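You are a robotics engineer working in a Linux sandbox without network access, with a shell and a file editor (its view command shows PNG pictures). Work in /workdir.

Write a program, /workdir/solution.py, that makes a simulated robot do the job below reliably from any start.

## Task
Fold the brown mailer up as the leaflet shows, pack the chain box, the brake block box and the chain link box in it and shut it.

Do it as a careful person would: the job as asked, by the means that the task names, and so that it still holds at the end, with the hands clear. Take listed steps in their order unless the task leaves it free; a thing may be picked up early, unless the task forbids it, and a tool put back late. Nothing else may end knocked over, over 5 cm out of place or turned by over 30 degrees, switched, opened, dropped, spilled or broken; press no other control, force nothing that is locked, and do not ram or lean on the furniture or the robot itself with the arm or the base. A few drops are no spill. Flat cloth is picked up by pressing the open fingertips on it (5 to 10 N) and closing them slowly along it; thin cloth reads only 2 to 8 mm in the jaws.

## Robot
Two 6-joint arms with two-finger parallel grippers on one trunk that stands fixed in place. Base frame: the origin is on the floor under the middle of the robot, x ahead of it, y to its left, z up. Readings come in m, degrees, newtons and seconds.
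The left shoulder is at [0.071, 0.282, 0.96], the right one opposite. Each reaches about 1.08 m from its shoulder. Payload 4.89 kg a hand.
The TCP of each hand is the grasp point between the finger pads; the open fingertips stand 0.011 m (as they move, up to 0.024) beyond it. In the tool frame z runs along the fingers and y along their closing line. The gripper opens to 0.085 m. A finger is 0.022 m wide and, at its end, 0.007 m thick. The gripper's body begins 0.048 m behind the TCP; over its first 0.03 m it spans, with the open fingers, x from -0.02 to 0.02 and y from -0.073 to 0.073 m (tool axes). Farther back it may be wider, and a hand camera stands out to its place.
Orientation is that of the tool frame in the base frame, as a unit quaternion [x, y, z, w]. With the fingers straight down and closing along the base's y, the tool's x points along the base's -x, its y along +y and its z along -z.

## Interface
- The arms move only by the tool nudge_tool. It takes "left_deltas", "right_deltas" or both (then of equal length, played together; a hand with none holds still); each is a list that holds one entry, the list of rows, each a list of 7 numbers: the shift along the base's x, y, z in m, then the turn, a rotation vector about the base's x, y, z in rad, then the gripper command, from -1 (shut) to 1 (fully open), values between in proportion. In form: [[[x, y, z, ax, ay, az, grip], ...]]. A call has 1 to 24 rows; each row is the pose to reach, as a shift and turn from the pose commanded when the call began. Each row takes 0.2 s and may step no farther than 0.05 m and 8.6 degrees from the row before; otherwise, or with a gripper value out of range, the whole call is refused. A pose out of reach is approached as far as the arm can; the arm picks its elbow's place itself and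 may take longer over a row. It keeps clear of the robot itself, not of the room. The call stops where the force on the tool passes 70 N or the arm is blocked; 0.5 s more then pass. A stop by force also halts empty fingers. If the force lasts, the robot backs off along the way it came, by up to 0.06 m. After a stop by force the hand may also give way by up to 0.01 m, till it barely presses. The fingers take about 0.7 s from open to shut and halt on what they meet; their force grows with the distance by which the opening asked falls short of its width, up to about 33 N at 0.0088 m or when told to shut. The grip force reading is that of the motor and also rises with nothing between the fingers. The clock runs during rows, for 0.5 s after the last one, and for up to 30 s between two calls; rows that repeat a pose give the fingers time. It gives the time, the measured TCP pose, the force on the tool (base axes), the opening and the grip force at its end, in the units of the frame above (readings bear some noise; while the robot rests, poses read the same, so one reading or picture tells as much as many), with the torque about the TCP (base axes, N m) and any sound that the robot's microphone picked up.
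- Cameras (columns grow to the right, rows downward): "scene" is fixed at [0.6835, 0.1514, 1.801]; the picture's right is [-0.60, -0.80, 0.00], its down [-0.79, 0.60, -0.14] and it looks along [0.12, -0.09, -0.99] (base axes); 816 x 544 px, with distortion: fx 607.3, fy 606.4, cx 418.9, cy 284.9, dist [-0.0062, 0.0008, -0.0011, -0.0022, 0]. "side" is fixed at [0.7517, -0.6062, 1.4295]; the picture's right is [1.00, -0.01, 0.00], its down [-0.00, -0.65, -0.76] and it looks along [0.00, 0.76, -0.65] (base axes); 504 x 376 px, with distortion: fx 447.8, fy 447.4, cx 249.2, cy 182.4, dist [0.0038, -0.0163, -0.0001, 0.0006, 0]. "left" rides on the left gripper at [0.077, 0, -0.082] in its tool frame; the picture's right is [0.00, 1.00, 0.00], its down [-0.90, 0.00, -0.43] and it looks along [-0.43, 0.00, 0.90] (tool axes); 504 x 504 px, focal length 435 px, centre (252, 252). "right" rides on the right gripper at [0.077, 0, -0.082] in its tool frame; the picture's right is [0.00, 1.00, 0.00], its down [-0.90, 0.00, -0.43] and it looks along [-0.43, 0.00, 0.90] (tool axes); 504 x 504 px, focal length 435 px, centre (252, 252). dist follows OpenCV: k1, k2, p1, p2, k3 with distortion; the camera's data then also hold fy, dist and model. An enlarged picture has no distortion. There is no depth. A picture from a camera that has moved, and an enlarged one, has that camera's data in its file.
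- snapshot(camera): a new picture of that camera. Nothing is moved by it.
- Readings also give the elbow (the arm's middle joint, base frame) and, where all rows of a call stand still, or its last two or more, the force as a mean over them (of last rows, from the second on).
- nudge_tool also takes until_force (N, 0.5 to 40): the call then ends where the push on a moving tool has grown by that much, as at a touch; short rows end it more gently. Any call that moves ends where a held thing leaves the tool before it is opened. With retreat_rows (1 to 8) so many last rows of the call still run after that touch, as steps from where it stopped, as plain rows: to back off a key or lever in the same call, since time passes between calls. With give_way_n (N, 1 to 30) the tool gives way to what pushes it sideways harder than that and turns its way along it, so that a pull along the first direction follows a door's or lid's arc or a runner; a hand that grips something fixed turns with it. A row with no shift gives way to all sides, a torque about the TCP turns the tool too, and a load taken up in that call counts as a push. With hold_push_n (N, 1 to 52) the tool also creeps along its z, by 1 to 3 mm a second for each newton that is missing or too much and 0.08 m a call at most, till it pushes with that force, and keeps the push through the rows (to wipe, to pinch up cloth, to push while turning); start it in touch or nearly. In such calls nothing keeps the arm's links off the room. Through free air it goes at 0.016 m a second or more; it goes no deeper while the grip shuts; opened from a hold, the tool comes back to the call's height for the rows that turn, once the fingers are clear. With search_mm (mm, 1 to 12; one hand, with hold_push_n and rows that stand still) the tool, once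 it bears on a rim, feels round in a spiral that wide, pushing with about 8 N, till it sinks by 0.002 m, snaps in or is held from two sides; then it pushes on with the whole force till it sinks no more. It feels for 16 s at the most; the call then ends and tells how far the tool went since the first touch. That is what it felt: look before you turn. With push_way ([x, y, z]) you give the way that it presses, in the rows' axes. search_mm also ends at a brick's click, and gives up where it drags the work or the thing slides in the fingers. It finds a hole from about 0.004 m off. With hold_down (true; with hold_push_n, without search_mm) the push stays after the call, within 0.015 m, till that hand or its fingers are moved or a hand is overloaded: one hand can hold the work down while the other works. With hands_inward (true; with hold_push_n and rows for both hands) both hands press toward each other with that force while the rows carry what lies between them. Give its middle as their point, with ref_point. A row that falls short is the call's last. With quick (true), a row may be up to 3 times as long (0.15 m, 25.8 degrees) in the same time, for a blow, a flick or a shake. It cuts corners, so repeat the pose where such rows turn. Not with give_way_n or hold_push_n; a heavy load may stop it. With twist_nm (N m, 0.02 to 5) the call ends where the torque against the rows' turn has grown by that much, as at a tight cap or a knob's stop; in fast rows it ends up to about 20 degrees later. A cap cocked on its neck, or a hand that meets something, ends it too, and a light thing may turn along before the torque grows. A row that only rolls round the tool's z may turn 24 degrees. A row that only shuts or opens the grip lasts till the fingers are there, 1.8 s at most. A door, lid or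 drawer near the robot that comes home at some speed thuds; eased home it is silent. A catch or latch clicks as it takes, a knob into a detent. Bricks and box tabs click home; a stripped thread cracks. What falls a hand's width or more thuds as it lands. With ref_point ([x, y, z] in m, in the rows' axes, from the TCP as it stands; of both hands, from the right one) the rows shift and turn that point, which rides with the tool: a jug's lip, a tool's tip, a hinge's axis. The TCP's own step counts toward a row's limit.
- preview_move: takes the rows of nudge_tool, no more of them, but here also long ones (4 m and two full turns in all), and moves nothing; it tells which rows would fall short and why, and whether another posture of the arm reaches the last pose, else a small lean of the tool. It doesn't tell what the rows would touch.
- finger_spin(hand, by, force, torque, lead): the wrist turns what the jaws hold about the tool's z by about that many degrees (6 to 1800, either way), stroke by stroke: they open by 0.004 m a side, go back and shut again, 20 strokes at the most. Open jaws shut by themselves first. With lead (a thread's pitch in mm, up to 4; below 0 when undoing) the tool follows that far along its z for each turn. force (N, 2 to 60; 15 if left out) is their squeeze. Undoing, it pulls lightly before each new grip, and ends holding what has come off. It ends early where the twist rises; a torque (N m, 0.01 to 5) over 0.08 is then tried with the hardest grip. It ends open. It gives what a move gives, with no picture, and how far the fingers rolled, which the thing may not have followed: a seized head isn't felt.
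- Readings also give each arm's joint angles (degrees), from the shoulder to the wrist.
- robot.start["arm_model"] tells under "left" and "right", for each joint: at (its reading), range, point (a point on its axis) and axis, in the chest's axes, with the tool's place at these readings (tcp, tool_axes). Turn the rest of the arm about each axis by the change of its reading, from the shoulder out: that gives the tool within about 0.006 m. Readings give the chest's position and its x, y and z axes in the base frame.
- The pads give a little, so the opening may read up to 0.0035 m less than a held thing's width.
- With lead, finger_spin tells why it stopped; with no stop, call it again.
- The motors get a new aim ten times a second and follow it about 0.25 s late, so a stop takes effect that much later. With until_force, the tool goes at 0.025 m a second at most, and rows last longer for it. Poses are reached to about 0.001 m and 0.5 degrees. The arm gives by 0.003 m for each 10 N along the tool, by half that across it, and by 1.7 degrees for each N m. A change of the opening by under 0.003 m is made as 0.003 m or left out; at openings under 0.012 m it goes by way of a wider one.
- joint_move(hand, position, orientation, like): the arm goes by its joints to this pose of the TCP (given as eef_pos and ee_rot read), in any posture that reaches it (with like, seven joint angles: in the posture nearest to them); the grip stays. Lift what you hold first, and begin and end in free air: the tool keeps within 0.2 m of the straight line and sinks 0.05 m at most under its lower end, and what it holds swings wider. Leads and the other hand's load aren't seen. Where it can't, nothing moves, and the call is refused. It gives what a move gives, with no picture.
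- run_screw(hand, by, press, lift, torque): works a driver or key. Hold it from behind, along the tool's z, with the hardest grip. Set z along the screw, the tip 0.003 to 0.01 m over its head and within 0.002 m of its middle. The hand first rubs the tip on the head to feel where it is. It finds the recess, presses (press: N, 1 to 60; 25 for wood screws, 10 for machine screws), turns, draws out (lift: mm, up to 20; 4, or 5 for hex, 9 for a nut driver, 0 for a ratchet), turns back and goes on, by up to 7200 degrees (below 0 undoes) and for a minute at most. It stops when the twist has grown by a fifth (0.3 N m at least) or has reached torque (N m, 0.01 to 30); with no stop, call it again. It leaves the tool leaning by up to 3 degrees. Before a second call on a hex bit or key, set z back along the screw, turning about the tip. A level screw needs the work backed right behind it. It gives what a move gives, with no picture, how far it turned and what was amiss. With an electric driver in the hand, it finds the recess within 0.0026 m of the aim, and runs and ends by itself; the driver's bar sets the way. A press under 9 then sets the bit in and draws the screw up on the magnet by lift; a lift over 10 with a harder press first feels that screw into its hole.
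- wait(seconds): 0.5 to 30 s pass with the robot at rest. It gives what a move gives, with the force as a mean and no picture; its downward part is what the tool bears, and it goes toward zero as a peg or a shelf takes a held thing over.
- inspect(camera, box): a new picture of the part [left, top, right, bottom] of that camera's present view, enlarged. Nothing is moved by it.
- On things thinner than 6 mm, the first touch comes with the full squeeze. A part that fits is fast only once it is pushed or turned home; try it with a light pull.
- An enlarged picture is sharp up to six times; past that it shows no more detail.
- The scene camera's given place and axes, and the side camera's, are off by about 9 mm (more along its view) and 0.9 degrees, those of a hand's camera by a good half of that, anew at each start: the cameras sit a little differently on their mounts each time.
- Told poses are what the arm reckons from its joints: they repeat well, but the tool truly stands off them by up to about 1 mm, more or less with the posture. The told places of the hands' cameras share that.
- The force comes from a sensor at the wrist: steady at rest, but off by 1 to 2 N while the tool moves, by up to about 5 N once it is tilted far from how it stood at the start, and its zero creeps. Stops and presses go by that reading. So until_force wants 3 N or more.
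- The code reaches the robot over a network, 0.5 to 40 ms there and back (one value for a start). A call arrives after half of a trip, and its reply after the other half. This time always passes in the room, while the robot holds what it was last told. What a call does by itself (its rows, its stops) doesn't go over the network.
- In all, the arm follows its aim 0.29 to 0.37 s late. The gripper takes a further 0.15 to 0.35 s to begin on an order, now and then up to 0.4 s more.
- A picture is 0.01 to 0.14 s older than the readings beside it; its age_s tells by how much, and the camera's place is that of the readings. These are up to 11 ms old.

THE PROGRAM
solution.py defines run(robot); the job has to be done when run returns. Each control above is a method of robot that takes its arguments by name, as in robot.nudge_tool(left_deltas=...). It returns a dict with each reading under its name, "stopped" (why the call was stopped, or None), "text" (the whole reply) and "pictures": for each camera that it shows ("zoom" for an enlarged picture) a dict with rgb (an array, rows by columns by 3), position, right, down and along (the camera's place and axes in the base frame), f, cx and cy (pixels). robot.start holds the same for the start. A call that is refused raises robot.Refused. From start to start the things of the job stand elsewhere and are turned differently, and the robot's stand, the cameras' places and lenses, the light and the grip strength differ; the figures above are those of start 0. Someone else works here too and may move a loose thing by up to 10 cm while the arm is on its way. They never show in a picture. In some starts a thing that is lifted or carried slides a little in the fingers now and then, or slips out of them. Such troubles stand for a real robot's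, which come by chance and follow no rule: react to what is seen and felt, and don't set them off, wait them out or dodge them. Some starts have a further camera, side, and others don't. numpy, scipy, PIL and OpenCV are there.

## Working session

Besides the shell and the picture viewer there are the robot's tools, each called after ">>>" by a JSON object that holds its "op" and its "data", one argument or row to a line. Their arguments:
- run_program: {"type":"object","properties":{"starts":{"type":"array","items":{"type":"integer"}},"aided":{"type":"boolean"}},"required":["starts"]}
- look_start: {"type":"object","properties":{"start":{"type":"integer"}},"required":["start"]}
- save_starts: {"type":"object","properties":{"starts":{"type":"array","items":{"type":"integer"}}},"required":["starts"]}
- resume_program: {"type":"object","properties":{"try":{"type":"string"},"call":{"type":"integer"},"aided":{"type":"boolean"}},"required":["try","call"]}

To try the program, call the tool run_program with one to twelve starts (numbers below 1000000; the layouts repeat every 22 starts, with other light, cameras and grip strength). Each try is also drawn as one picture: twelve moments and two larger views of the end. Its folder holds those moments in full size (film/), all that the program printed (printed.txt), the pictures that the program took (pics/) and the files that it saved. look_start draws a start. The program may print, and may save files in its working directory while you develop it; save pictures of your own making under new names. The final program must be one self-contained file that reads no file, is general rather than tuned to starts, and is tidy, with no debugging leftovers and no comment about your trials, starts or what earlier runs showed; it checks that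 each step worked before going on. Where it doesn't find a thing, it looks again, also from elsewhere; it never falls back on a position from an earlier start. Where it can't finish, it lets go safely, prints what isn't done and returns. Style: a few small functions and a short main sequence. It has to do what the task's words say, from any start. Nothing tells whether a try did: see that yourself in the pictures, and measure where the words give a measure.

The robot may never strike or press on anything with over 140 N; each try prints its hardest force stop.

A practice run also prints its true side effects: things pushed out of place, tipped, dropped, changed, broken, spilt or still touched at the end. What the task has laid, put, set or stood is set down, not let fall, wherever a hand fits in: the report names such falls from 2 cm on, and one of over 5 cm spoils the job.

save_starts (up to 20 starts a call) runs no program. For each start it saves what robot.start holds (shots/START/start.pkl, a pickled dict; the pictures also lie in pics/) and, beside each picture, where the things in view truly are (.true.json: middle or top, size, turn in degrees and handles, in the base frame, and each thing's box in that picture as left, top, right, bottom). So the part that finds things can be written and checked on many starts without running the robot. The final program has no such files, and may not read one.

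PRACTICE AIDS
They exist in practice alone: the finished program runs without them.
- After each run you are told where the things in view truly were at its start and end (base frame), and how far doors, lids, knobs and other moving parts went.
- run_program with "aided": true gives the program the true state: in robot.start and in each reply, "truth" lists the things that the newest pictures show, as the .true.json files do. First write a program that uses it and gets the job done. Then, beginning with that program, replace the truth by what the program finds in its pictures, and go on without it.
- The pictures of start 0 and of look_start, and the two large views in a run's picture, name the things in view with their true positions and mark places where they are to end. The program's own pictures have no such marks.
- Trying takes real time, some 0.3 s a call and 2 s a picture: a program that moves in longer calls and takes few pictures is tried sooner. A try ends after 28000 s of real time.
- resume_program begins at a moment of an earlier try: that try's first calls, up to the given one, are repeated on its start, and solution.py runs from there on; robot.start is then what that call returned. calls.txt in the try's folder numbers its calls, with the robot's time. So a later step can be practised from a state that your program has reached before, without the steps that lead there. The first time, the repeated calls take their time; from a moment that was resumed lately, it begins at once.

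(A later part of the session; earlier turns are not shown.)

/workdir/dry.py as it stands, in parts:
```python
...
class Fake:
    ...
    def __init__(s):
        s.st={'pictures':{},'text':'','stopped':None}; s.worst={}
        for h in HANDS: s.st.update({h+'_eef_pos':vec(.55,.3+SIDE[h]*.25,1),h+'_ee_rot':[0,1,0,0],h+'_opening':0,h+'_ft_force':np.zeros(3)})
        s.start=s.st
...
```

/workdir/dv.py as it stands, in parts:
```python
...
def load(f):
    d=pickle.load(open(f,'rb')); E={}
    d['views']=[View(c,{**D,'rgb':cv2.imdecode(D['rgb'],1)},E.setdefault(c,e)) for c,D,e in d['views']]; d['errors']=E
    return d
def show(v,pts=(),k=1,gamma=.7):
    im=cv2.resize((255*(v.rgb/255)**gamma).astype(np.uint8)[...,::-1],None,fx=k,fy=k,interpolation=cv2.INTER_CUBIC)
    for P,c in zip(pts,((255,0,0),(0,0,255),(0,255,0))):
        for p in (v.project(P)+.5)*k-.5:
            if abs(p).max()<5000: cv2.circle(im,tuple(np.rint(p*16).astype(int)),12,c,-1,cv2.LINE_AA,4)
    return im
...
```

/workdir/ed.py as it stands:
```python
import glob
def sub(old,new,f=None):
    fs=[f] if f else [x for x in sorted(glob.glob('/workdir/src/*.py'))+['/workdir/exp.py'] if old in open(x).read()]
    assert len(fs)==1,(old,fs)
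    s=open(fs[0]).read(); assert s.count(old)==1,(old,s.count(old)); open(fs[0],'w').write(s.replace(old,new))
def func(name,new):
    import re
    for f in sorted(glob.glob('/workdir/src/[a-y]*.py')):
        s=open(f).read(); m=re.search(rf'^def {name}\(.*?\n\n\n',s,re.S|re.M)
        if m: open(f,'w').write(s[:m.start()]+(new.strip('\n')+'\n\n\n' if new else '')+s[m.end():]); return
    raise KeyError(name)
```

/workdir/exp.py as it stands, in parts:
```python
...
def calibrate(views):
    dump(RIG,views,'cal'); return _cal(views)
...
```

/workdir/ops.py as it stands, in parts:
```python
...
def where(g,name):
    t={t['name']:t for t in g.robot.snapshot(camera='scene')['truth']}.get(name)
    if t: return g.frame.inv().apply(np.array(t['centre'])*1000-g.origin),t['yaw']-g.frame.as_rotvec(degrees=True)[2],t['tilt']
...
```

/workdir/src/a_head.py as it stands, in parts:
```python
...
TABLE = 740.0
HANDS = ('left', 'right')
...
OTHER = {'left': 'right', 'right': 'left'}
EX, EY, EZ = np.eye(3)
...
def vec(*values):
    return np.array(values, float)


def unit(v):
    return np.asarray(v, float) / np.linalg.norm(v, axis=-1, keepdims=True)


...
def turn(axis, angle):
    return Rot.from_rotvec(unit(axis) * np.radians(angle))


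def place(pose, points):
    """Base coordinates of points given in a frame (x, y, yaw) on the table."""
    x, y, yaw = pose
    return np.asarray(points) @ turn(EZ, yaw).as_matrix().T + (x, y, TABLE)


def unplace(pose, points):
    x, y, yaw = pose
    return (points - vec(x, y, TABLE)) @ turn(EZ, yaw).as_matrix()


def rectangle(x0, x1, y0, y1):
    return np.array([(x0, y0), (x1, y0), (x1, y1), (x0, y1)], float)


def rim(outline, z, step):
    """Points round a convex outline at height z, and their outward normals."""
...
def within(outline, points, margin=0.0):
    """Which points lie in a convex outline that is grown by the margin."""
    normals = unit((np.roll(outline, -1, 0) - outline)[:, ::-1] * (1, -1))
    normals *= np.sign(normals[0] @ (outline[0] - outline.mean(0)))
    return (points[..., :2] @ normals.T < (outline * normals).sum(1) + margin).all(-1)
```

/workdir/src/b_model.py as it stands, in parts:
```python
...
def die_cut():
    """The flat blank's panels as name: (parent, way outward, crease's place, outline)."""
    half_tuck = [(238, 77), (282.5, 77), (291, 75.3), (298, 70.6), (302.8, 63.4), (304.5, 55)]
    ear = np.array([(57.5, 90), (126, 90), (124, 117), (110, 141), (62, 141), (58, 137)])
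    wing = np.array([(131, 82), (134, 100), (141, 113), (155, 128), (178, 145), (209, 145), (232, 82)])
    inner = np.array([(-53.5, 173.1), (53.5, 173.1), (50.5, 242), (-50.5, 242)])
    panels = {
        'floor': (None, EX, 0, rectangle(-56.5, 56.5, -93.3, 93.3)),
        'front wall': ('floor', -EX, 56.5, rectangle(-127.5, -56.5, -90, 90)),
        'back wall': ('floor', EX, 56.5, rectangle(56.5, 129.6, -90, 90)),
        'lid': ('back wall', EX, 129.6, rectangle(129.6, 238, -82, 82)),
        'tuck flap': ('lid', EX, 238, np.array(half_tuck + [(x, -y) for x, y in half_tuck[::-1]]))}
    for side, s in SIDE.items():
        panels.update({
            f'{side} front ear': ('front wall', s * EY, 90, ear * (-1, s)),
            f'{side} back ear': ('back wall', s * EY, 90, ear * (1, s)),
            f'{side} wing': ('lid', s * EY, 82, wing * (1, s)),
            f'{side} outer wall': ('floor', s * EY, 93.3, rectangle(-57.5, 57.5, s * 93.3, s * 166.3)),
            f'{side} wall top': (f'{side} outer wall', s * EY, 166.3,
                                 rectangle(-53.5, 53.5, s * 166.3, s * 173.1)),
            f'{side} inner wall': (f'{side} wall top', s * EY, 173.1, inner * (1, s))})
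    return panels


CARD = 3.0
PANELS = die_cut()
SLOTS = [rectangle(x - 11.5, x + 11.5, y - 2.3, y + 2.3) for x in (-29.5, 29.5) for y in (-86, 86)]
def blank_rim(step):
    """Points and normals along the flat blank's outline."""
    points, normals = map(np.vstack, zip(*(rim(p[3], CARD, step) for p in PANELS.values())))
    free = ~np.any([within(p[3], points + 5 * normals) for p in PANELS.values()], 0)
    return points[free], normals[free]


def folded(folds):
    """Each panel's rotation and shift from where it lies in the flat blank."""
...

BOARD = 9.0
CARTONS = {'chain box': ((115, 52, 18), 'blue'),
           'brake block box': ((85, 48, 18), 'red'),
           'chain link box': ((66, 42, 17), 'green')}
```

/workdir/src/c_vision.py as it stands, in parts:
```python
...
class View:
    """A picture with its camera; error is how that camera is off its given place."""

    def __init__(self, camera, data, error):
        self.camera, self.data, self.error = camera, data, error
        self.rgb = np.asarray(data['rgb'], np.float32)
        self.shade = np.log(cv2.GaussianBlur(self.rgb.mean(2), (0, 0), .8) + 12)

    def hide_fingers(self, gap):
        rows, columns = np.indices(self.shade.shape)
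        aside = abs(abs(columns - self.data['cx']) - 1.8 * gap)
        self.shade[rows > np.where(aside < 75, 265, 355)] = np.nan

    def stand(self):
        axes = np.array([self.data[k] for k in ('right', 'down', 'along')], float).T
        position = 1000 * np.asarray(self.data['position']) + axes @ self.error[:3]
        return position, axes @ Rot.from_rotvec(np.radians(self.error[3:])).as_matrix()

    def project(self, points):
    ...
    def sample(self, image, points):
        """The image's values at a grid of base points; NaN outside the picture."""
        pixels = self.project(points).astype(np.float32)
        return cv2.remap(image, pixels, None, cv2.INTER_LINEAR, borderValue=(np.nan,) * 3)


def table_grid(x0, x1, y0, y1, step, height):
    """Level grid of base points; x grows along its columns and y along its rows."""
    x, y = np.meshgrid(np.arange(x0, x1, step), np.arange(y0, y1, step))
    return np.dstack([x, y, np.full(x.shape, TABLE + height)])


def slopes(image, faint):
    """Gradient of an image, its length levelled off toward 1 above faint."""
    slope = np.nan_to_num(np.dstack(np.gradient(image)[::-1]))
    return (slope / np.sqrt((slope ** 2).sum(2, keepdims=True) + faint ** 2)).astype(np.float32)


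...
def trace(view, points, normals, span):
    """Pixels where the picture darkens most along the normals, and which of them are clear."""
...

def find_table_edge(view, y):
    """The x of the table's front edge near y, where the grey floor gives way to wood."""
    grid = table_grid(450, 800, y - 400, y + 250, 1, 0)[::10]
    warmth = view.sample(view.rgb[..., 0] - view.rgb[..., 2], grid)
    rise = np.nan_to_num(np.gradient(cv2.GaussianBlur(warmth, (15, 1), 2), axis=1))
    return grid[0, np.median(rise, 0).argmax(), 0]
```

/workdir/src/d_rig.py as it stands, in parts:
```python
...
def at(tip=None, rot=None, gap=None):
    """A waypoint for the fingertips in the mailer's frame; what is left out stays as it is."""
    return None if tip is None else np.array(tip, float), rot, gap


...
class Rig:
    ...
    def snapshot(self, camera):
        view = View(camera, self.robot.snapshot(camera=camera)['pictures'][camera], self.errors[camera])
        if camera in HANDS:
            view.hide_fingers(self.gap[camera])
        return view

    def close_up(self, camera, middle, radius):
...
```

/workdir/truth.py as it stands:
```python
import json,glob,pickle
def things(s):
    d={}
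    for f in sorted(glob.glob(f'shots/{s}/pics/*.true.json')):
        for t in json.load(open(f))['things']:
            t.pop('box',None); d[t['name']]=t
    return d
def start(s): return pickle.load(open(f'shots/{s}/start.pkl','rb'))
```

View /workdir/tmp/m.jpg

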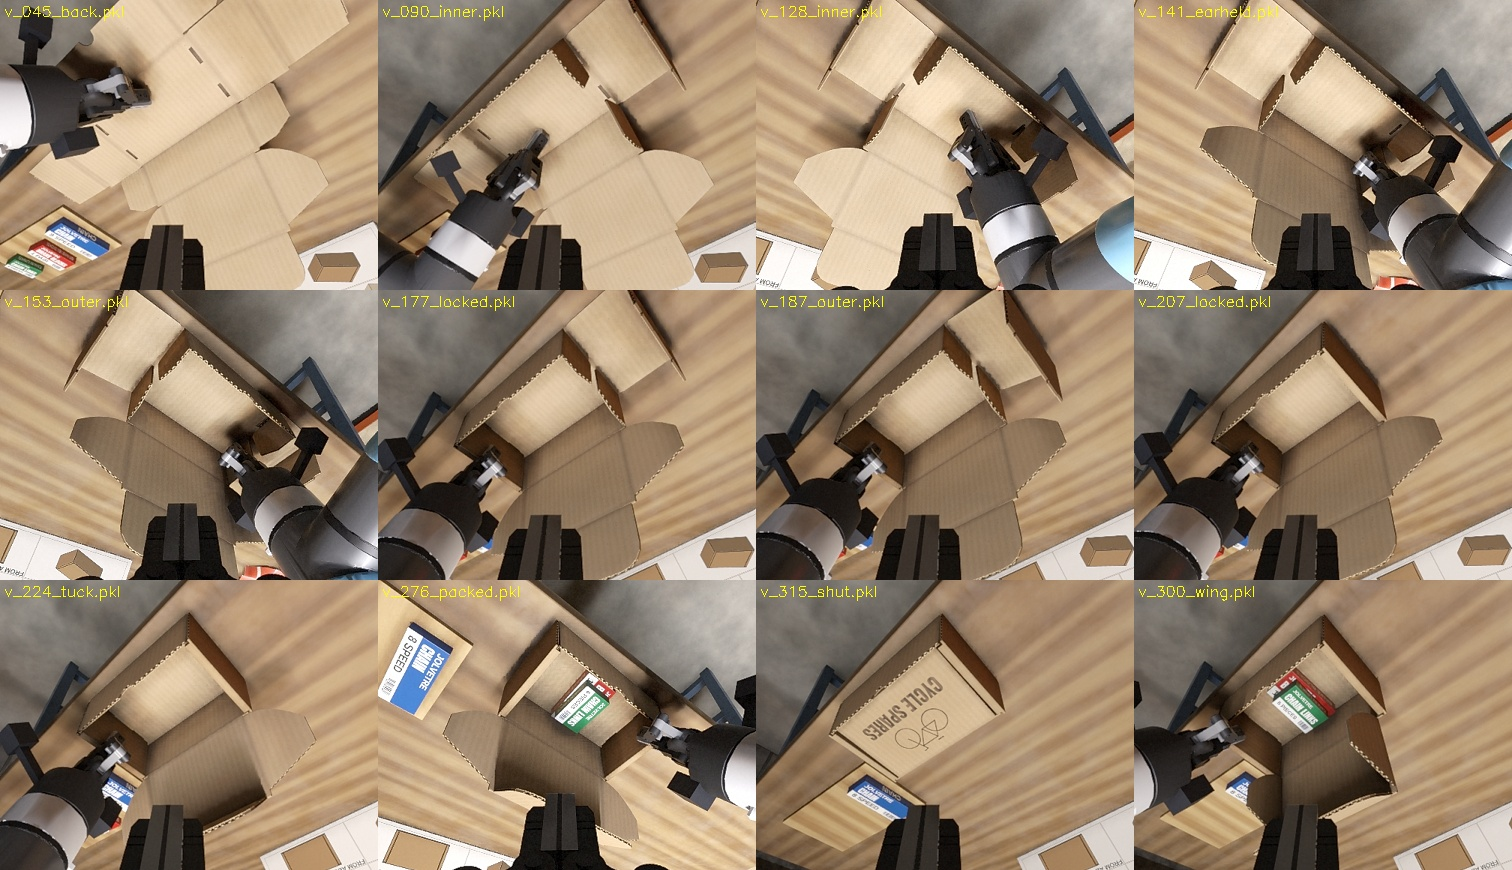

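```bash
cd /workdir && python3 - <<'E'
from ed import *
sub('''BOARD = 9.0
''','''def panel_edges(name):
    """Middles and directions of short pieces of a panel's edges, and the crease that each lies on."""
    outlines = [PANELS[name][3]] + (SLOTS if name == 'floor' else [])
    middles, normals = map(np.vstack, zip(*(rim(o, z, 12) for o in outlines for z in (0, CARD))))
    creases = np.full(len(middles), -1)
    for i, (other, (parent, way, crease, outline)) in enumerate(PANELS.items()):
        if parent and name in (other, parent):
            creases[(abs(middles @ way - crease) < .1) & within(outline, middles, 1)] = i
    middles -= normals * ((creases >= 0) * middles[:, 2] / 2)[:, None]
    return middles, np.cross(EZ, normals), creases


EDGES = {name: panel_edges(name) for name in PANELS}


def visible_edges(moves, folds, eye):
    """The pieces of cut edges and of bent creases that no panel hides from the eye."""
    shown = np.array([abs(folds.get(name, 0)) > 25 for name in PANELS] + [True])
    pieces = [(middles[shown[creases]] @ moves[name][0].T + moves[name][1], ways[shown[creases]] @ moves[name][0].T)
              for name, (middles, ways, creases) in EDGES.items()]
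    middles, ways = map(np.vstack, zip(*pieces))
    for name, (*_, outline) in PANELS.items():
        rotation, shift = moves[name]
        near, far = (middles - shift) @ rotation, (eye - shift) @ rotation
        part = (CARD / 2 - near[:, 2]) / (far[2] - near[:, 2] + 1e-9)
        hidden = (part > 0) & (part < 1) & within(outline, near + part[:, None] * (far - near))
        middles, ways = middles[~hidden], ways[~hidden]
    return middles, ways


BOARD = 9.0
''')
sub('''def find_table_edge(''','''def contrast(view, middles, ways):
    """How plainly each piece of edge shows in the picture: above 0 if it does, below 0 if not."""
    pixels = view.project(middles)
    step = view.project(middles + 2.5 * ways) - pixels
    slope = sum(cv2.remap(view.slope, (pixels + k * step).astype(np.float32), None, cv2.INTER_LINEAR,
                          borderValue=(np.nan,) * 2) for k in range(-2, 3)) / 5
    across = abs((slope * unit(step + 1e-9)[..., ::-1] * (1, -1)).sum(-1))
    return np.nan_to_num(across / np.hypot(np.linalg.norm(slope, axis=-1), .04)) ** 2 - .2 * np.isfinite(across)


def match(views, pose, folds, offsets=np.zeros((1, 3))):
    """How much of the folded mailer's edges the views show, for each offset from the pose."""
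    moves, total = folded(folds), 0
    for view in views:
        middles, ways = visible_edges(moves, folds, unplace(pose, view.stand()[0]))
        middles = place(pose, middles) + offsets[:, None]
        total += contrast(view, middles, turn(EZ, pose[2]).apply(ways)).sum(1) * (1 if view.camera in HANDS else .6)
    return total


def fit_pose(views, pose, folds, span, step, turns):
    offsets = table_grid(-span, span + .1, -span, span + .1, step, -TABLE).reshape(-1, 3)
    scores = np.array([match(views, pose + EZ * yaw, folds, offsets) for yaw in turns])
    i, j = np.unravel_index(scores.argmax(), scores.shape)
    return pose + offsets[j] + EZ * turns[i]


def fit_fold(views, pose, folds, name, angles):
    """The best of the angles for one crease; without evidence it stays near the expected one."""
    expected = folds.get(name, 0)
    return max(angles, key=lambda a: match(views, pose, {**folds, name: a})[0] - min(1.5, abs(a - expected) / 8))


def fit_mailer(views, pose, folds, unsure=()):
    """Fit the mailer's pose and its folds; the unsure ones are searched over their whole range."""
    folds = dict(folds)
    pose = fit_pose(views, pose, folds, 15, 2.5, np.arange(-4.5, 5, 1.5))
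    for name in unsure:
        folds[name] = fit_fold(views, pose, folds, name, np.arange(-30, 110, 1.5))
    for step in (1.2, .5):
        for name in PANELS:
            if name in folds and 'top' not in name:
                folds[name] = fit_fold(views, pose, folds, name, folds[name] + step * np.arange(-6, 7))
        pose = fit_pose(views, pose, folds, 4 * step, step, step * np.arange(-1.5, 2, .5))
    return pose, folds


def find_table_edge(''')
sub('''    def __init__(self, camera, data, error):
''','''    def __init__(self, camera, data, error, gap=None):
''')
sub('''
    def hide_fingers(self, gap):
        rows, columns = np.indices(self.shade.shape)
        aside = abs(abs(columns - self.data['cx']) - 1.8 * gap)
        self.shade[rows > np.where(aside < 75, 265, 355)] = np.nan
''','''        if gap is not None:
            rows, columns = np.indices(self.shade.shape)
            fingers = rows > np.where(abs(abs(columns - data['cx']) - 1.8 * gap) < 65, 265, 355)
            self.shade[fingers] = np.nan
        self.slope = np.dstack(np.gradient(self.shade)[::-1])
''')
sub('''        view = View(camera, self.robot.snapshot(camera=camera)['pictures'][camera], self.errors[camera])
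        if camera in HANDS:
            view.hide_fingers(self.gap[camera])
        return view
''','''        data = self.robot.snapshot(camera=camera)['pictures'][camera]
        return View(camera, data, self.errors[camera], self.gap.get(camera))
''')
sub("E.setdefault(c,e))","E.setdefault(c,e),d['hands'][c][2] if c in HANDS else None)",'dv.py')
E
cat >> dv.py <<'E'
def short(n): return ''.join(w[0] for w in n.split())
def overlay(v,pose,folds,k=1):
    return show(v,[place(pose,visible_edges(folded(folds),folds,unplace(pose,v.stand()[0]))[0])],k)
E
cat > t2.py <<'E'
from dv import *
rng=np.random.default_rng(1)
for f in sorted(glob.glob(sys.argv[1])):
    if 'cal' in f or 'carton' in f: continue
    d=load(f); tp,tf=d['true_pose'],d['true_folds']; V=d['views'][:2]
    tf={k:v for k,v in tf.items() if abs(v)>3 or k=='lid'}
    unsure=[k for k in PANELS if k in tf and abs(tf[k]-d['folds'].get(k,0))>15]
    t=time.time(); p,fo=fit_mailer(V,tp+rng.uniform(-1,1,3)*(8,8,3),{k:v+rng.uniform(-4,4) for k,v in tf.items()},unsure)
    n=len(visible_edges(folded(fo),fo,unplace(p,V[0].stand()[0]))[0])
    print(f.split('/v_')[1][:-4],p-tp,{short(k):round(fo[k]-tf[k]) for k in tf if abs(fo[k]-tf[k])>3 and 'top' not in k},round(match(V[:1],p,fo)[0]/n,2),round(time.time()-t,1),end=' | ')
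E
python3 t2.py 'runs/063*/v_*'
```

```text
027_flat [-0.6 -0.3 -0.3] {} 0.45 0.7 | 044_back [-0.   0.6  0.2] {'bw': 3, 'l': -4} 0.34 1.0 | 053_pin [-0.4  0.6  0.2] {} 0.35 0.6 | 061_front [-0.9  0.9  0.3] {'lw': 4} 0.43 1.2 | 069_ear [-1.6  0.4  0.2] {} 0.41 1.9 | 077_ear [-0.6  0.2  0.2] {} 0.41 1.6 | 089_inner [-0.7 -0.6  0.3] {'liw': -8} 0.44 1.8 | 099_pin [-1.6  0.6  0.1] {'lbe': 8} 0.37 1.2 | 107_ear [-1.6  0.6  0.1] {'lbe': 9} 0.41 2.4 | 115_ear [-1.2  1.3 -0.1] {'lbe': 9} 0.39 2.4 | 127_inner [-1.   1.7 -0.1] {'riw': -6, 'lbe': 6, 'bw': 3, 'l': -3} 0.39 2.7 | 132_free [-0.6  1.1  0. ] {'lbe': -5} 0.45 2.1 | 140_earheld [-0.6  1.  -0.1] {'riw': -7} 0.47 1.8 | 152_outer [-0.   1.5 -0.3] {'row': -7, 'liw': 3} 0.45 3.5 | 175_locked [-0.6  2.3 -0.2] {'lfe': 4, 'liw': 3, 'lbe': 4} 0.42 2.4 | 185_outer [-0.5  0.   0.3] {'low': -5, 'riw': 7, 'l': 4, 'rbe': 6} 0.44 3.5 | 205_locked [-0.9  4.8  0.2] {'lfe': -4, 'low': 4, 'liw': -3} 0.39 3.0 | 212_moved [-0.9 -0.3 -0.4] {'lfe': 9, 'riw': 4, 'liw': 4, 'lbe': -8, 'rbe': 8} 0.39 2.1 | 222_tuck [-1.3  0.3  0.2] {'rfe': -9, 'lfe': -6, 'riw': 4, 'liw': 4, 'lbe': -6, 'rbe': 8, 'tf': 8} 0.36 2.7 | 230_clamp [-1.3 -3.2  0.1] {'lfe': -9, 'row': 5, 'riw': 3, 'lw': 4, 'l': 5, 'rbe': -7, 'tf': -4} 0.34 2.0 | 273_packed [0.3 2.3 0. ] {'rfe': 8, 'riw': 6, 'liw': 5, 'bw': 3, 'l': -3, 'rbe': -6, 'rw': -4} 0.39 2.3 | 281_wing [-1.1  3.7 -0.3] {'rfe': 9, 'lfe': -6, 'riw': 9, 'liw': 3, 'l': -3, 'rbe': 10} 0.36 2.9 | 289_clamp [-0.7  1.5  0.6] {'rfe': -3, 'lfe': -4, 'riw': 4, 'lbe': -4, 'rbe': -4, 'tf': 3} 0.37 2.5 | 297_wing [-2.   2.2  0.4] {'rfe': 6, 'lfe': -4, 'riw': 5, 'lbe': -5, 'rbe': -4} 0.35 2.8 | 302_free [-1.1 -0.8  0.3] {'rfe': -5, 'lfe': 7, 'riw': 4, 'liw': 5, 'lbe': 4} 0.41 3.1 | 312_shut [-1.1  0.2  0.3] {'rfe': 8, 'lfe': 8, 'riw':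 5, 'liw': 5, 'lbe': 5, 'lw': -7, 'rbe': -4, 'rw': -10} 0.62 3.9 | 028_flat [ 0.5 -0.2  0.5] {} 0.49 0.4 | 045_back [ 0.6 -0.4  0.7] {'l': 4} 0.36 1.1 | 054_pin [ 0.6 -0.4 -0.1] {} 0.36 0.7 | 062_front [ 0.8 -0.4  0.4] {} 0.43 1.2 | 070_ear [ 0.6 -0.2  0.3] {} 0.43 1.4 | 078_ear [ 0.2 -0.7  0.4] {} 0.44 1.6 | 090_inner [ 0.5 -2.2  0.4] {'liw': -13} 0.42 1.8 | 100_pin [0.9 0.7 0.3] {'lw': -3} 0.42 1.4 | 108_ear [ 0.4 -0.9  0.5] {'rfe': 4, 'lbe': 4} 0.38 2.8 | 116_ear [0.8 0.5 0.3] {'lbe': 7} 0.39 2.3 | 128_inner [ 0.8 -0.8  0.6] {'riw': -8, 'l': 3} 0.36 2.8 | 133_free [0.3 0.7 0.4] {'riw': -5} 0.48 1.8 | 141_earheld [0.5 0.9 0.4] {'liw': 4, 'riw': -7, 'lbe': -4} 0.42 2.1 | 153_outer [0.7 1.2 0.4] {'row': -11, 'lbe': -6} 0.44 2.9 | 177_locked [ 1.1 -1.5 -0.3] {'rfe': 4, 'riw': 3, 'rbe': 3} 0.42 3.0 | 187_outer [ 1.6 -0.3  0.4] {'low': -6, 'lw': -3, 'rbe': -6} 0.45 3.3 | 207_locked [ 1.6 -0.   0.4] {'lfe': -5, 'rfe': 6, 'liw': 10, 'lbe': -4, 'lw': -3, 'rbe': 5} 0.39 2.3 | 214_moved [ 1.5 -1.   1. ] {'lfe': 3, 'rfe': 7, 'liw': 4, 'lbe': 7, 'rbe': -3} 0.44 3.3 | 224_tuck [3.2 0.6 0.5] {'lfe': -4, 'rfe': 6, 'liw': 6, 'lbe': -6, 'lw': -4, 'rbe': 8} 0.37 4.1 | 232_clamp [ 2.1 -0.2 -0.3] {'lfe': -4, 'rfe': -5, 'lbe': -8, 'rbe': -5} 0.35 3.0 | 276_packed [ 0.5  2.5 -0.9] {'fw': 4, 'rfe': 4, 'riw': 5, 'lw': 5, 'l': 4, 'rbe': 10} 0.35 3.4 | 284_wing [1.4 2.  0.2] {'lfe': 8, 'rfe': 8, 'low': 3, 'riw': 3, 'lbe': 8, 'rbe': 7, 'rw': -27} 0.38 3.3 | 292_clamp [1.8 2.  0.2] {'rfe': 7, 'l': 3, 'rbe': 9} 0.37 2.8 | 300_wing [ 1.3 -1.   0.3] {'lfe': 7, 'liw': 6, 'riw': -5, 'lbe': 7, 'l': 5, 'rbe': -6} 0.43 3.5 | 305_free [ 1.6 -2.8  0.4] {'rfe': -6, 'lbe': -7, 'l': 5, 'rw': 5, 'tf': -4} 0.41 2.4 | 315_shut [-0.7 -1.2  0.3] {'lfe': 10, 'liw': 8, 'lbe': -8, 'lw': -11, 'l': 5, 'rw': -4, 'tf': 14}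 0.58 3.6 | 
```

```bash
cd /workdir && cat > t1.py <<'E'
from dv import *
P0,N=blank_rim(2)
ps,ns=map(np.vstack,zip(*(rim(o,3,1.5) for o in SLOTS))); P0=np.vstack([P0,ps]); N=np.vstack([N,-ns])
R=[]
for f in glob.glob('runs/063*/v_*cal*')+glob.glob('runs/060*/v_*cal*'):
    d=load(f); V=d['views'][1:] if '060' in f else d['views']; pose=calibrate(V); V=[v for v in V if v.camera in HANDS]
    E={v.camera:v.error for v in V}; tr=[]
    for v in V:
        e,o=place(pose,P0),turn(EZ,pose[2]).apply(N); px,c=trace(v,e,o,2.5)
        al=unit(v.project(e+np.cross(EZ,o))-v.project(e))[:,::-1]*(1,-1); al/=((v.project(e+o)-v.project(e))*al).sum(1)[:,None]; tr.append((v,px,al,c))
    def res(x,full=False):
        for e,q in zip(E.values(),x[5:].reshape(-1,6)): e[:]=q
        r=[np.where(c,((px-v.project(place(x[:3],P0*(1+x[3]/100)+N*x[4])))*al).sum(1),np.nan) for v,px,al,c in tr]
        return np.array(r) if full else np.nan_to_num(np.concatenate(r))
    x=least_squares(res,np.r_[pose,0,0,np.concatenate(list(E.values()))],loss='cauchy',f_scale=.5,x_scale='jac').x
    print(f[5:16],pose,x[:3],d['true_pose'],'scale%% %.2f bias %.2f'%tuple(x[3:5]),x[5:])
    x[3:5]=0; R+=list(res(x,True))
r=np.nanmedian(R,0); key={}
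for p,n,q in zip(P0,N,r):
    p=p*(1,np.sign(p[1]),1); k=(round(n[0],2),round(abs(n[1]),2),round(abs(p[0]*n[0])+abs(p[1]*n[1])) if abs(n).max()>.9999 else round(p[0]/60))
    key.setdefault(k,[]).append((*p[:2],q))
for k,v in key.items():
    v=np.array(v); h=len(v)//2 if k[0]!=0 else len(v)//2
    print(k[:2],v[0,:2].round(),v[max(0,h-1),:2].round(),np.nanmedian(v[:,2]).round(1),end=' | ')
E
python3 t1.py 2>/dev/null
```

```text
063_start1/ [769.8 308.2 -12. ] [769.7 308.4 -12. ] [771. 308. -12.] scale% 0.80 bias -0.01 [-0.8 -2.2 10.3 -0.5  0.4  0.3  0.1  1.5  6.8 -0.2  0.2 -0.4]
063_start5/ [754.6 316.8   6.4] [754.6 317.2   6.1] [755. 317.   6.] scale% 0.91 bias 0.11 [ 7.8  0.1  2.2 -0.5 -0.4  0.4  1.7  3.2 -6.8 -0.6  0.5  0.4]
060_start17 [747.7 270.5  -7.1] [747.2 271.1  -7.1] [748. 270.  -7.] scale% 1.54 bias 0.12 [ 0.9 -0.   5.6 -0.6  0.   0.1  1.4  1.2 -9.4  0.2 -0.3 -0.5]
060_start38 [791.9 215.    9. ] [791.9 215.    9. ] [792. 215.  11.] scale% 0.20 bias 0.05 [ 4.4  7.2 -6.   0.2 -0.1  1.6  7.  -2.9 10.1 -0.  -0.5  1.9]
(np.float64(0.0), np.float64(1.0)) [-127.   90.] [127.  90.] 0.2 | (np.float64(-1.0), np.float64(0.0)) [-128.   89.] [-128.    1.] 1.5 | (np.float64(0.0), np.float64(1.0)) [131.  82.] [237.  82.] 0.7 | (np.float64(1.0), np.float64(0.0)) [238.  81.] [238.  77.] 1.4 | (np.float64(-0.0), np.float64(1.0)) [239.  77.] [281.  77.] 0.7 | (np.float64(0.2), np.float64(0.98)) [284.  77.] [290.  76.] 1.0 | (np.float64(0.56), np.float64(0.83)) [292.  75.] [297.  71.] 1.8 | (np.float64(0.83), np.float64(0.55)) [299.  70.] [302.  64.] 2.2 | (np.float64(0.98), np.float64(0.2)) [303.  62.] [304.  56.] 3.0 | (np.float64(1.0), np.float64(0.0)) [304.  54.] [304.   2.] 2.3 | (np.float64(-1.0), np.float64(0.07)) [-126.   91.] [-124.  116.] 1.3 | (np.float64(-0.86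), np.float64(0.5)) [-124.  118.] [-110.  140.] 1.8 | (np.float64(-0.0), np.float64(1.0)) [-109.  141.] [ 63. 141.] 1.4 | (np.float64(0.71), np.float64(0.71)) [-61. 140.] [-61. 140.] -0.3 | (np.float64(1.0), np.float64(0.07)) [126.  91.] [124. 116.] 1.7 | (np.float64(0.86), np.float64(0.5)) [124. 118.] [110. 140.] 2.1 | (np.float64(-0.71), np.float64(0.71)) [ 61. 140.] [ 61. 140.] -0.1 | (np.float64(-0.99), np.float64(0.16)) [132.  91.] [134.  99.] -1.4 | (np.float64(-0.88), np.float64(0.47)) [134. 101.] [140. 112.] -1.7 | (np.float64(-0.73), np.float64(0.68)) [142. 114.] [149. 121.] -1.0 | (np.float64(-0.73), np.float64(0.68)) [150. 123.] [154. 127.] -0.7 | (np.float64(-0.59), np.float64(0.8)) [156. 129.] [177. 144.] 0.4 | (np.float64(-0.0), np.float64(1.0)) [179. 145.] [208. 145.] 1.2 | (np.float64(0.94), np.float64(0.34)) [209. 144.] [209. 144.] 1.9 | (np.float64(0.94), np.float64(0.34)) [210. 142.] [232.  83.] 1.5 | (np.float64(1.0), np.float64(0.0)) [ 58. 142.] [ 58. 165.] 0.7 | (np.float64(0.0), np.float64(1.0)) [ 57. 166.] [-57. 166.] 0.6 | (np.float64(-1.0), np.float64(0.0)) [-58. 165.] [-58. 142.] 0.5 | (np.float64(1.0), np.float64(0.0)) [ 54. 167.] [ 54. 172.] 0.2 | (np.float64(-1.0), np.float64(0.0)) [-54. 172.] [-54. 167.] 0.1 | (np.float64(1.0), np.float64(0.04)) [ 53. 174.] [ 51. 241.] 0.4 | (np.float64(0.0), np.float64(1.0)) [ 49. 242.] [-49. 242.] 2.2 | (np.float64(-1.0), np.float64(0.04)) [-51. 241.] [-53. 174.] 0.3 | (np.float64(-0.0), np.float64(1.0)) [-40.  88.] [-40.  88.] -0.6 | (np.float64(-1.0), np.float64(0.0)) [-18.  88.] [-18.  84.] -0.2 | (np.float64(-0.0), np.float64(1.0)) [-19.  84.] [-19.  84.] 0.9 | (np.float64(1.0), np.float64(0.0)) [-41.  84.] [-41.  88.] -0.1 | (np.float64(-1.0), np.float64(0.0)) [41. 88.] [41. 84.] -0.4 | (np.float64(1.0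), np.float64(0.0)) [18. 84.] [18. 88.] 0.1 | 
```

```bash
cd /workdir && python3 - <<'E'
from ed import *
sub("wing = np.array([(131, 82), (134, 100), (141, 113), (155, 128), (178, 145), (209, 145), (232, 82)])","wing = np.array([(131, 82), (134.5, 100), (142, 113), (156, 128), (178, 145), (209, 145), (231.5, 82)])")
func('fit_mailer','''
def fit_mailer(views, pose, folds, locked, unsure):
    """Fit the mailer's pose and its loose folds; the unsure ones are searched over their whole range."""
    folds = dict(folds)
    pose = fit_pose(views, pose, folds, 15, 2.5, np.arange(-4.5, 5, 1.5))
    for name in unsure:
        folds[name] = fit_fold(views, pose, folds, name, np.arange(-36, 110, 1.5))
    for step in (1.2, .5):
        for name in folds:
            if name not in locked:
                folds[name] = fit_fold(views, pose, folds, name, folds[name] + step * np.arange(-5, 6))
        pose = fit_pose(views, pose, folds, 4 * step, step, step * np.arange(-1.5, 2, .5))
    return pose, folds
''')
E
cat > t2.py <<'E'
from dv import *
rng=np.random.default_rng(1); E=[]
for f in sorted(glob.glob(sys.argv[1])):
    if 'cal' in f or 'carton' in f: continue
    d=load(f); tp,tf=d['true_pose'],d['true_folds']; V=d['views']
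    locked=[k for h in HANDS if tf.get(h+' wall top',0)>80 for k in PANELS if ('wall' in k or 'ear' in k) and OTHER[h] not in k]
    if not locked: continue
    tf={k:90 if k in locked else tf[k] for k in PANELS if k in locked or k in tf and 'top' not in k and (abs(tf[k])>3 or k=='lid')}
    unsure=[k for k in tf if k not in locked and abs(tf[k]-d['folds'].get(k,0))>15]
    p0,f0=tp+rng.uniform(-1,1,3)*(8,8,3),{k:v+rng.uniform(-4,4)*(k not in locked) for k,v in tf.items()}
    e=[]
    for W in (V[:1],V[1:2],V,V[:2]): p,fo=fit_mailer(W,p0,f0,locked,unsure); e.append(p-tp)
    E.append(e)
    print(f.split('/v_')[1][:-4],p-tp,{short(k):round(fo[k]-tf[k]) for k in tf if abs(fo[k]-tf[k])>3},end=' | ')
print(np.sqrt(np.mean(np.square(E),0)),abs(np.array(E)).max(0))
E
python3 t2.py 'runs/063*/v_*'
```

```text
175_locked [-1.   0.9 -0.3] {} | 185_outer [-0.7  0.3  0.3] {'low': -5} | 205_locked [-0.6  2.   0.4] {} | 212_moved [-0.6  1.3 -0.4] {} | 222_tuck [-1.5  1.4  0.3] {'tf': 5} | 230_clamp [-0.9  0.8  0.4] {} | 273_packed [-0.6  1.4  0.5] {} | 281_wing [-1.1  0.9  0.1] {} | 289_clamp [-0.5  1.4  0.8] {} | 297_wing [-0.5  1.2  0.8] {} | 302_free [-0.9  1.2  0.5] {} | 312_shut [-2.8  0.9  1. ] {'l': 4, 'tf': 17, 'lw': 6, 'rw': 4} | 177_locked [ 1.1  0.  -0.1] {'l': -3} | 187_outer [1.8 0.6 0.6] {'l': -4, 'lbe': 5, 'low': -4, 'liw': -3} | 207_locked [1.6 0.6 0.2] {} | 214_moved [1.8 0.7 1. ] {} | 224_tuck [2.5 1.  0.5] {} | 232_clamp [ 1.5  0.2 -0.1] {} | 276_packed [-0.1  0.7 -0.2] {} | 284_wing [-0.3  0.2  0.2] {} | 292_clamp [2.3 1.  0.8] {} | 300_wing [1.5 0.7 0.5] {} | 305_free [ 0.6 -0.2  0.9] {} | 315_shut [-0.8  0.3  0.5] {'l': 5, 'tf': -7, 'lw': 4, 'rw': -8} | [[1.3 1.  0.6]
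 [1.9 1.5 0.5]
 [1.3 1.2 0.4]
 [1.3 1.  0.6]] [[2.6 2.  1.3]
 [4.6 2.9 0.9]
 [2.6 2.  0.8]
 [2.8 2.  1. ]]
```

```bash
cd /workdir && python3 - <<'E'
from ed import *
func('find_blank','''
def best_fit(grid, field, stencil, yaws):
    """Slide and turn a stencil, which gives points and their weights for a yaw, over a field on the grid."""
    step, found = grid[0, 1, 0] - grid[0, 0, 0], []
    for yaw in yaws:
        points, weights = stencil(yaw)
        cells = np.rint(turn(EZ, yaw).apply(points)[:, :2] / step).astype(int)
        left, top = cells.min(0)
        image = np.zeros((*(np.ptp(cells, axis=0)[::-1] + 1), field.shape[2]), np.float32)
        np.add.at(image, (cells[:, 1] - top, cells[:, 0] - left), weights)
        _, score, _, (column, row) = cv2.minMaxLoc(cv2.matchTemplate(field, image, cv2.TM_CCORR))
        found.append((score, (*grid[row - top, column - left, :2], yaw)))
    score, pose = max(found)
    return np.array(pose), score


def find_blank(view):
    """Pose of the pale flat blank anywhere on the table, and how well it matches."""
    grid = table_grid(200, 1350, -600, 900, 4, CARD)
    shade = view.sample(cv2.GaussianBlur(view.shade, (0, 0), 1), grid)
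    points, normals = blank_rim(4)
    return best_fit(grid, slopes(cv2.GaussianBlur(shade, (0, 0), 1), .03),
                    lambda yaw: (points, -turn(EZ, yaw).apply(normals)[:, :2] / len(points)), range(-180, 180, 2))


def find_carton(view, name, level, middle, radius):
    """Pose of a carton that lies at this level near the middle, by its colour and outline; else None."""
    (length, width, height), colour = CARTONS[name]
    x, y = middle[:2]
    grid = table_grid(x - radius, x + radius, y - radius, y + radius, 1.5, level + height)
    red, green, blue = np.moveaxis(np.log(view.sample(cv2.GaussianBlur(view.rgb, (0, 0), .8), grid) + 12), 2, 0)
    tint = {'red': np.minimum(red + blue - 2 * green, red - blue),
            'green': np.minimum(green - red + .1, green - blue),
            'blue': np.minimum(blue - red, 2 * (blue - green))}[colour]
    across, along = np.moveaxis(slopes(cv2.GaussianBlur(red - blue, (0, 0), .8), .06), 2, 0)
    field = np.dstack([across ** 2, along ** 2, 2 * across * along, np.nan_to_num(np.clip(tint / .15 - .4, 0, 1))])
    outline = rectangle(-length / 2, length / 2, -width / 2, width / 2)
    edge, normals = rim(outline, 0, 1.5)
    area = table_grid(-90, 90, -60, 60, 1.5, 0).reshape(-1, 3)
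    face, ring = within(outline, area), within(outline, area, 24) & ~within(outline, area, 10)
    weights = np.zeros((len(edge) + len(area), 4))
    weights[len(edge):, 3] = face / face.sum() - 2 * ring / ring.sum()

    def stencil(yaw):
        a, b, _ = turn(EZ, yaw).apply(normals).T
        weights[:len(edge), :3] = np.column_stack([a * a, b * b, a * b]) / len(edge)
        return np.vstack([edge, area]), weights

    return best_fit(grid, field, stencil, range(0, 180, 2))
''')
E
cat > t3.py <<'E'
from dv import *
from truth import *
def err(p,t): e=p-vec(t['centre'][0]*1000,t['centre'][1]*1000,t['yaw']); e[2]=(e[2]+90)%180-90; return e
for f in sorted(glob.glob('runs/063*/v_*carton*')):
    d=load(f); v=d['views'][0]; t=d['truth'][d['name']]; t0=time.time()
    p,s=find_carton(v,d['name'],t['centre'][2]*1000-749,np.array(t['centre'])*1000 if v.camera in HANDS else (830,-130),190 if v.camera in HANDS else 400)
    print(f[-14:-11],v.camera[0],short(d['name']),err(p,t),round(s,2),end=' | ')
print(time.time()-t0); S=[]
for s in range(40):
    st=start(s); T=things(s); v=View('scene',st['pictures']['scene'],np.zeros(6)); m=T['brown mailer']
    off=find_blank(v)[0]-vec(m['centre'][0]*1000,m['centre'][1]*1000,m['yaw']+90)
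    for n in CARTONS:
        p,sc=find_carton(v,n,9,(830,-130),400); e=err(p-off,T[n])
        w=View('scene',{**v.data},v.error); px=v.project(vec(*p[:2],767)).astype(int); w.rgb=cv2.inpaint(v.data['rgb'],cv2.circle(np.zeros(v.shade.shape,np.uint8),tuple(map(int,px)),42,1,-1),3,0).astype(np.float32) if s%3==0 else None
        S.append((sc,find_carton(w,n,9,(830,0),560)[1] if s%3==0 else 0))
        if abs(e).max()>22 or sc<.8: print(s,n,e,sc)
S=np.array(S).reshape(-1,3,2); print(S[...,0].min(0)*100,S[...,1].max(0)*100)
E
python3 t3.py
```

```text
Still running in the background as job /tmp/bash_jobs.1000/9676fa2e7e44 (pid 6966).
```

```bash
cat /tmp/bash_jobs.1000/9676fa2e7e44/stdout | tail -50; cat /tmp/bash_jobs.1000/9676fa2e7e44/rc; ps aux | grep t3.py | head; cd /workdir; ls; wc -l src/* exp.py
```

```text
019 s clb [-2.  5.  2.] 1.37 | 232 s cb [-4.  5.  0.] 1.49 | 234 r cb [-1.  -2.5  0. ] 1.34 | 242 r cb [-1.  -2.5  1. ] 1.36 | 245 s bbb [-1.5  5.5  1. ] 1.39 | 247 r bbb [-1.  -2.5  1. ] 1.37 | 255 r bbb [-55.  114.5  89. ] 0.29 | 258 s clb [-2.  5.  2.] 1.37 | 260 r clb [-1.  -2.5  0. ] 1.26 | 268 r clb [-4.   0.5 -1. ] 1.11 | 019 s clb [2.  6.5 0. ] 1.2 | 234 s cb [1. 3. 0.] 1.45 | 236 r cb [-2.5 -1.   0. ] 1.42 | 245 r cb [-127.  101.  -87.] 0.04 | 248 s bbb [0.5 6.5 1. ] 1.34 | 250 r bbb [-4.   0.5  1. ] 1.37 | 258 r bbb [-2.5  0.5  1. ] 1.3 | 261 s clb [2.  6.5 0. ] 1.2 | 263 r clb [-2.5  0.5  0. ] 1.33 | 271 r clb [-2.5  0.5  0. ] 1.17 | 1.24052095413208
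15 brake block box [-6.5 -2.   0. ] 0.7721532583236694
[97.2 77.2 85.1] [91.9 70.6 63.3]
0
agent     7107  0.0  0.0   4320  2644 ?        S    13:02   0:00 grep t3.py
L
M
dry.py
dv.py
ed.py
exp.py
lib.py
mk.sh
old_preset.py
ops.py
pics
rect.py
runs
shots
solution.py
src
start0
t1.py
t2.py
t3.py
tmp
truth.py
   81 src/a_head.py
   85 src/b_model.py
  202 src/c_vision.py
  160 src/d_rig.py
  301 src/e_steps.py
   49 src/z_dev.py
   42 exp.py
  920 total
```

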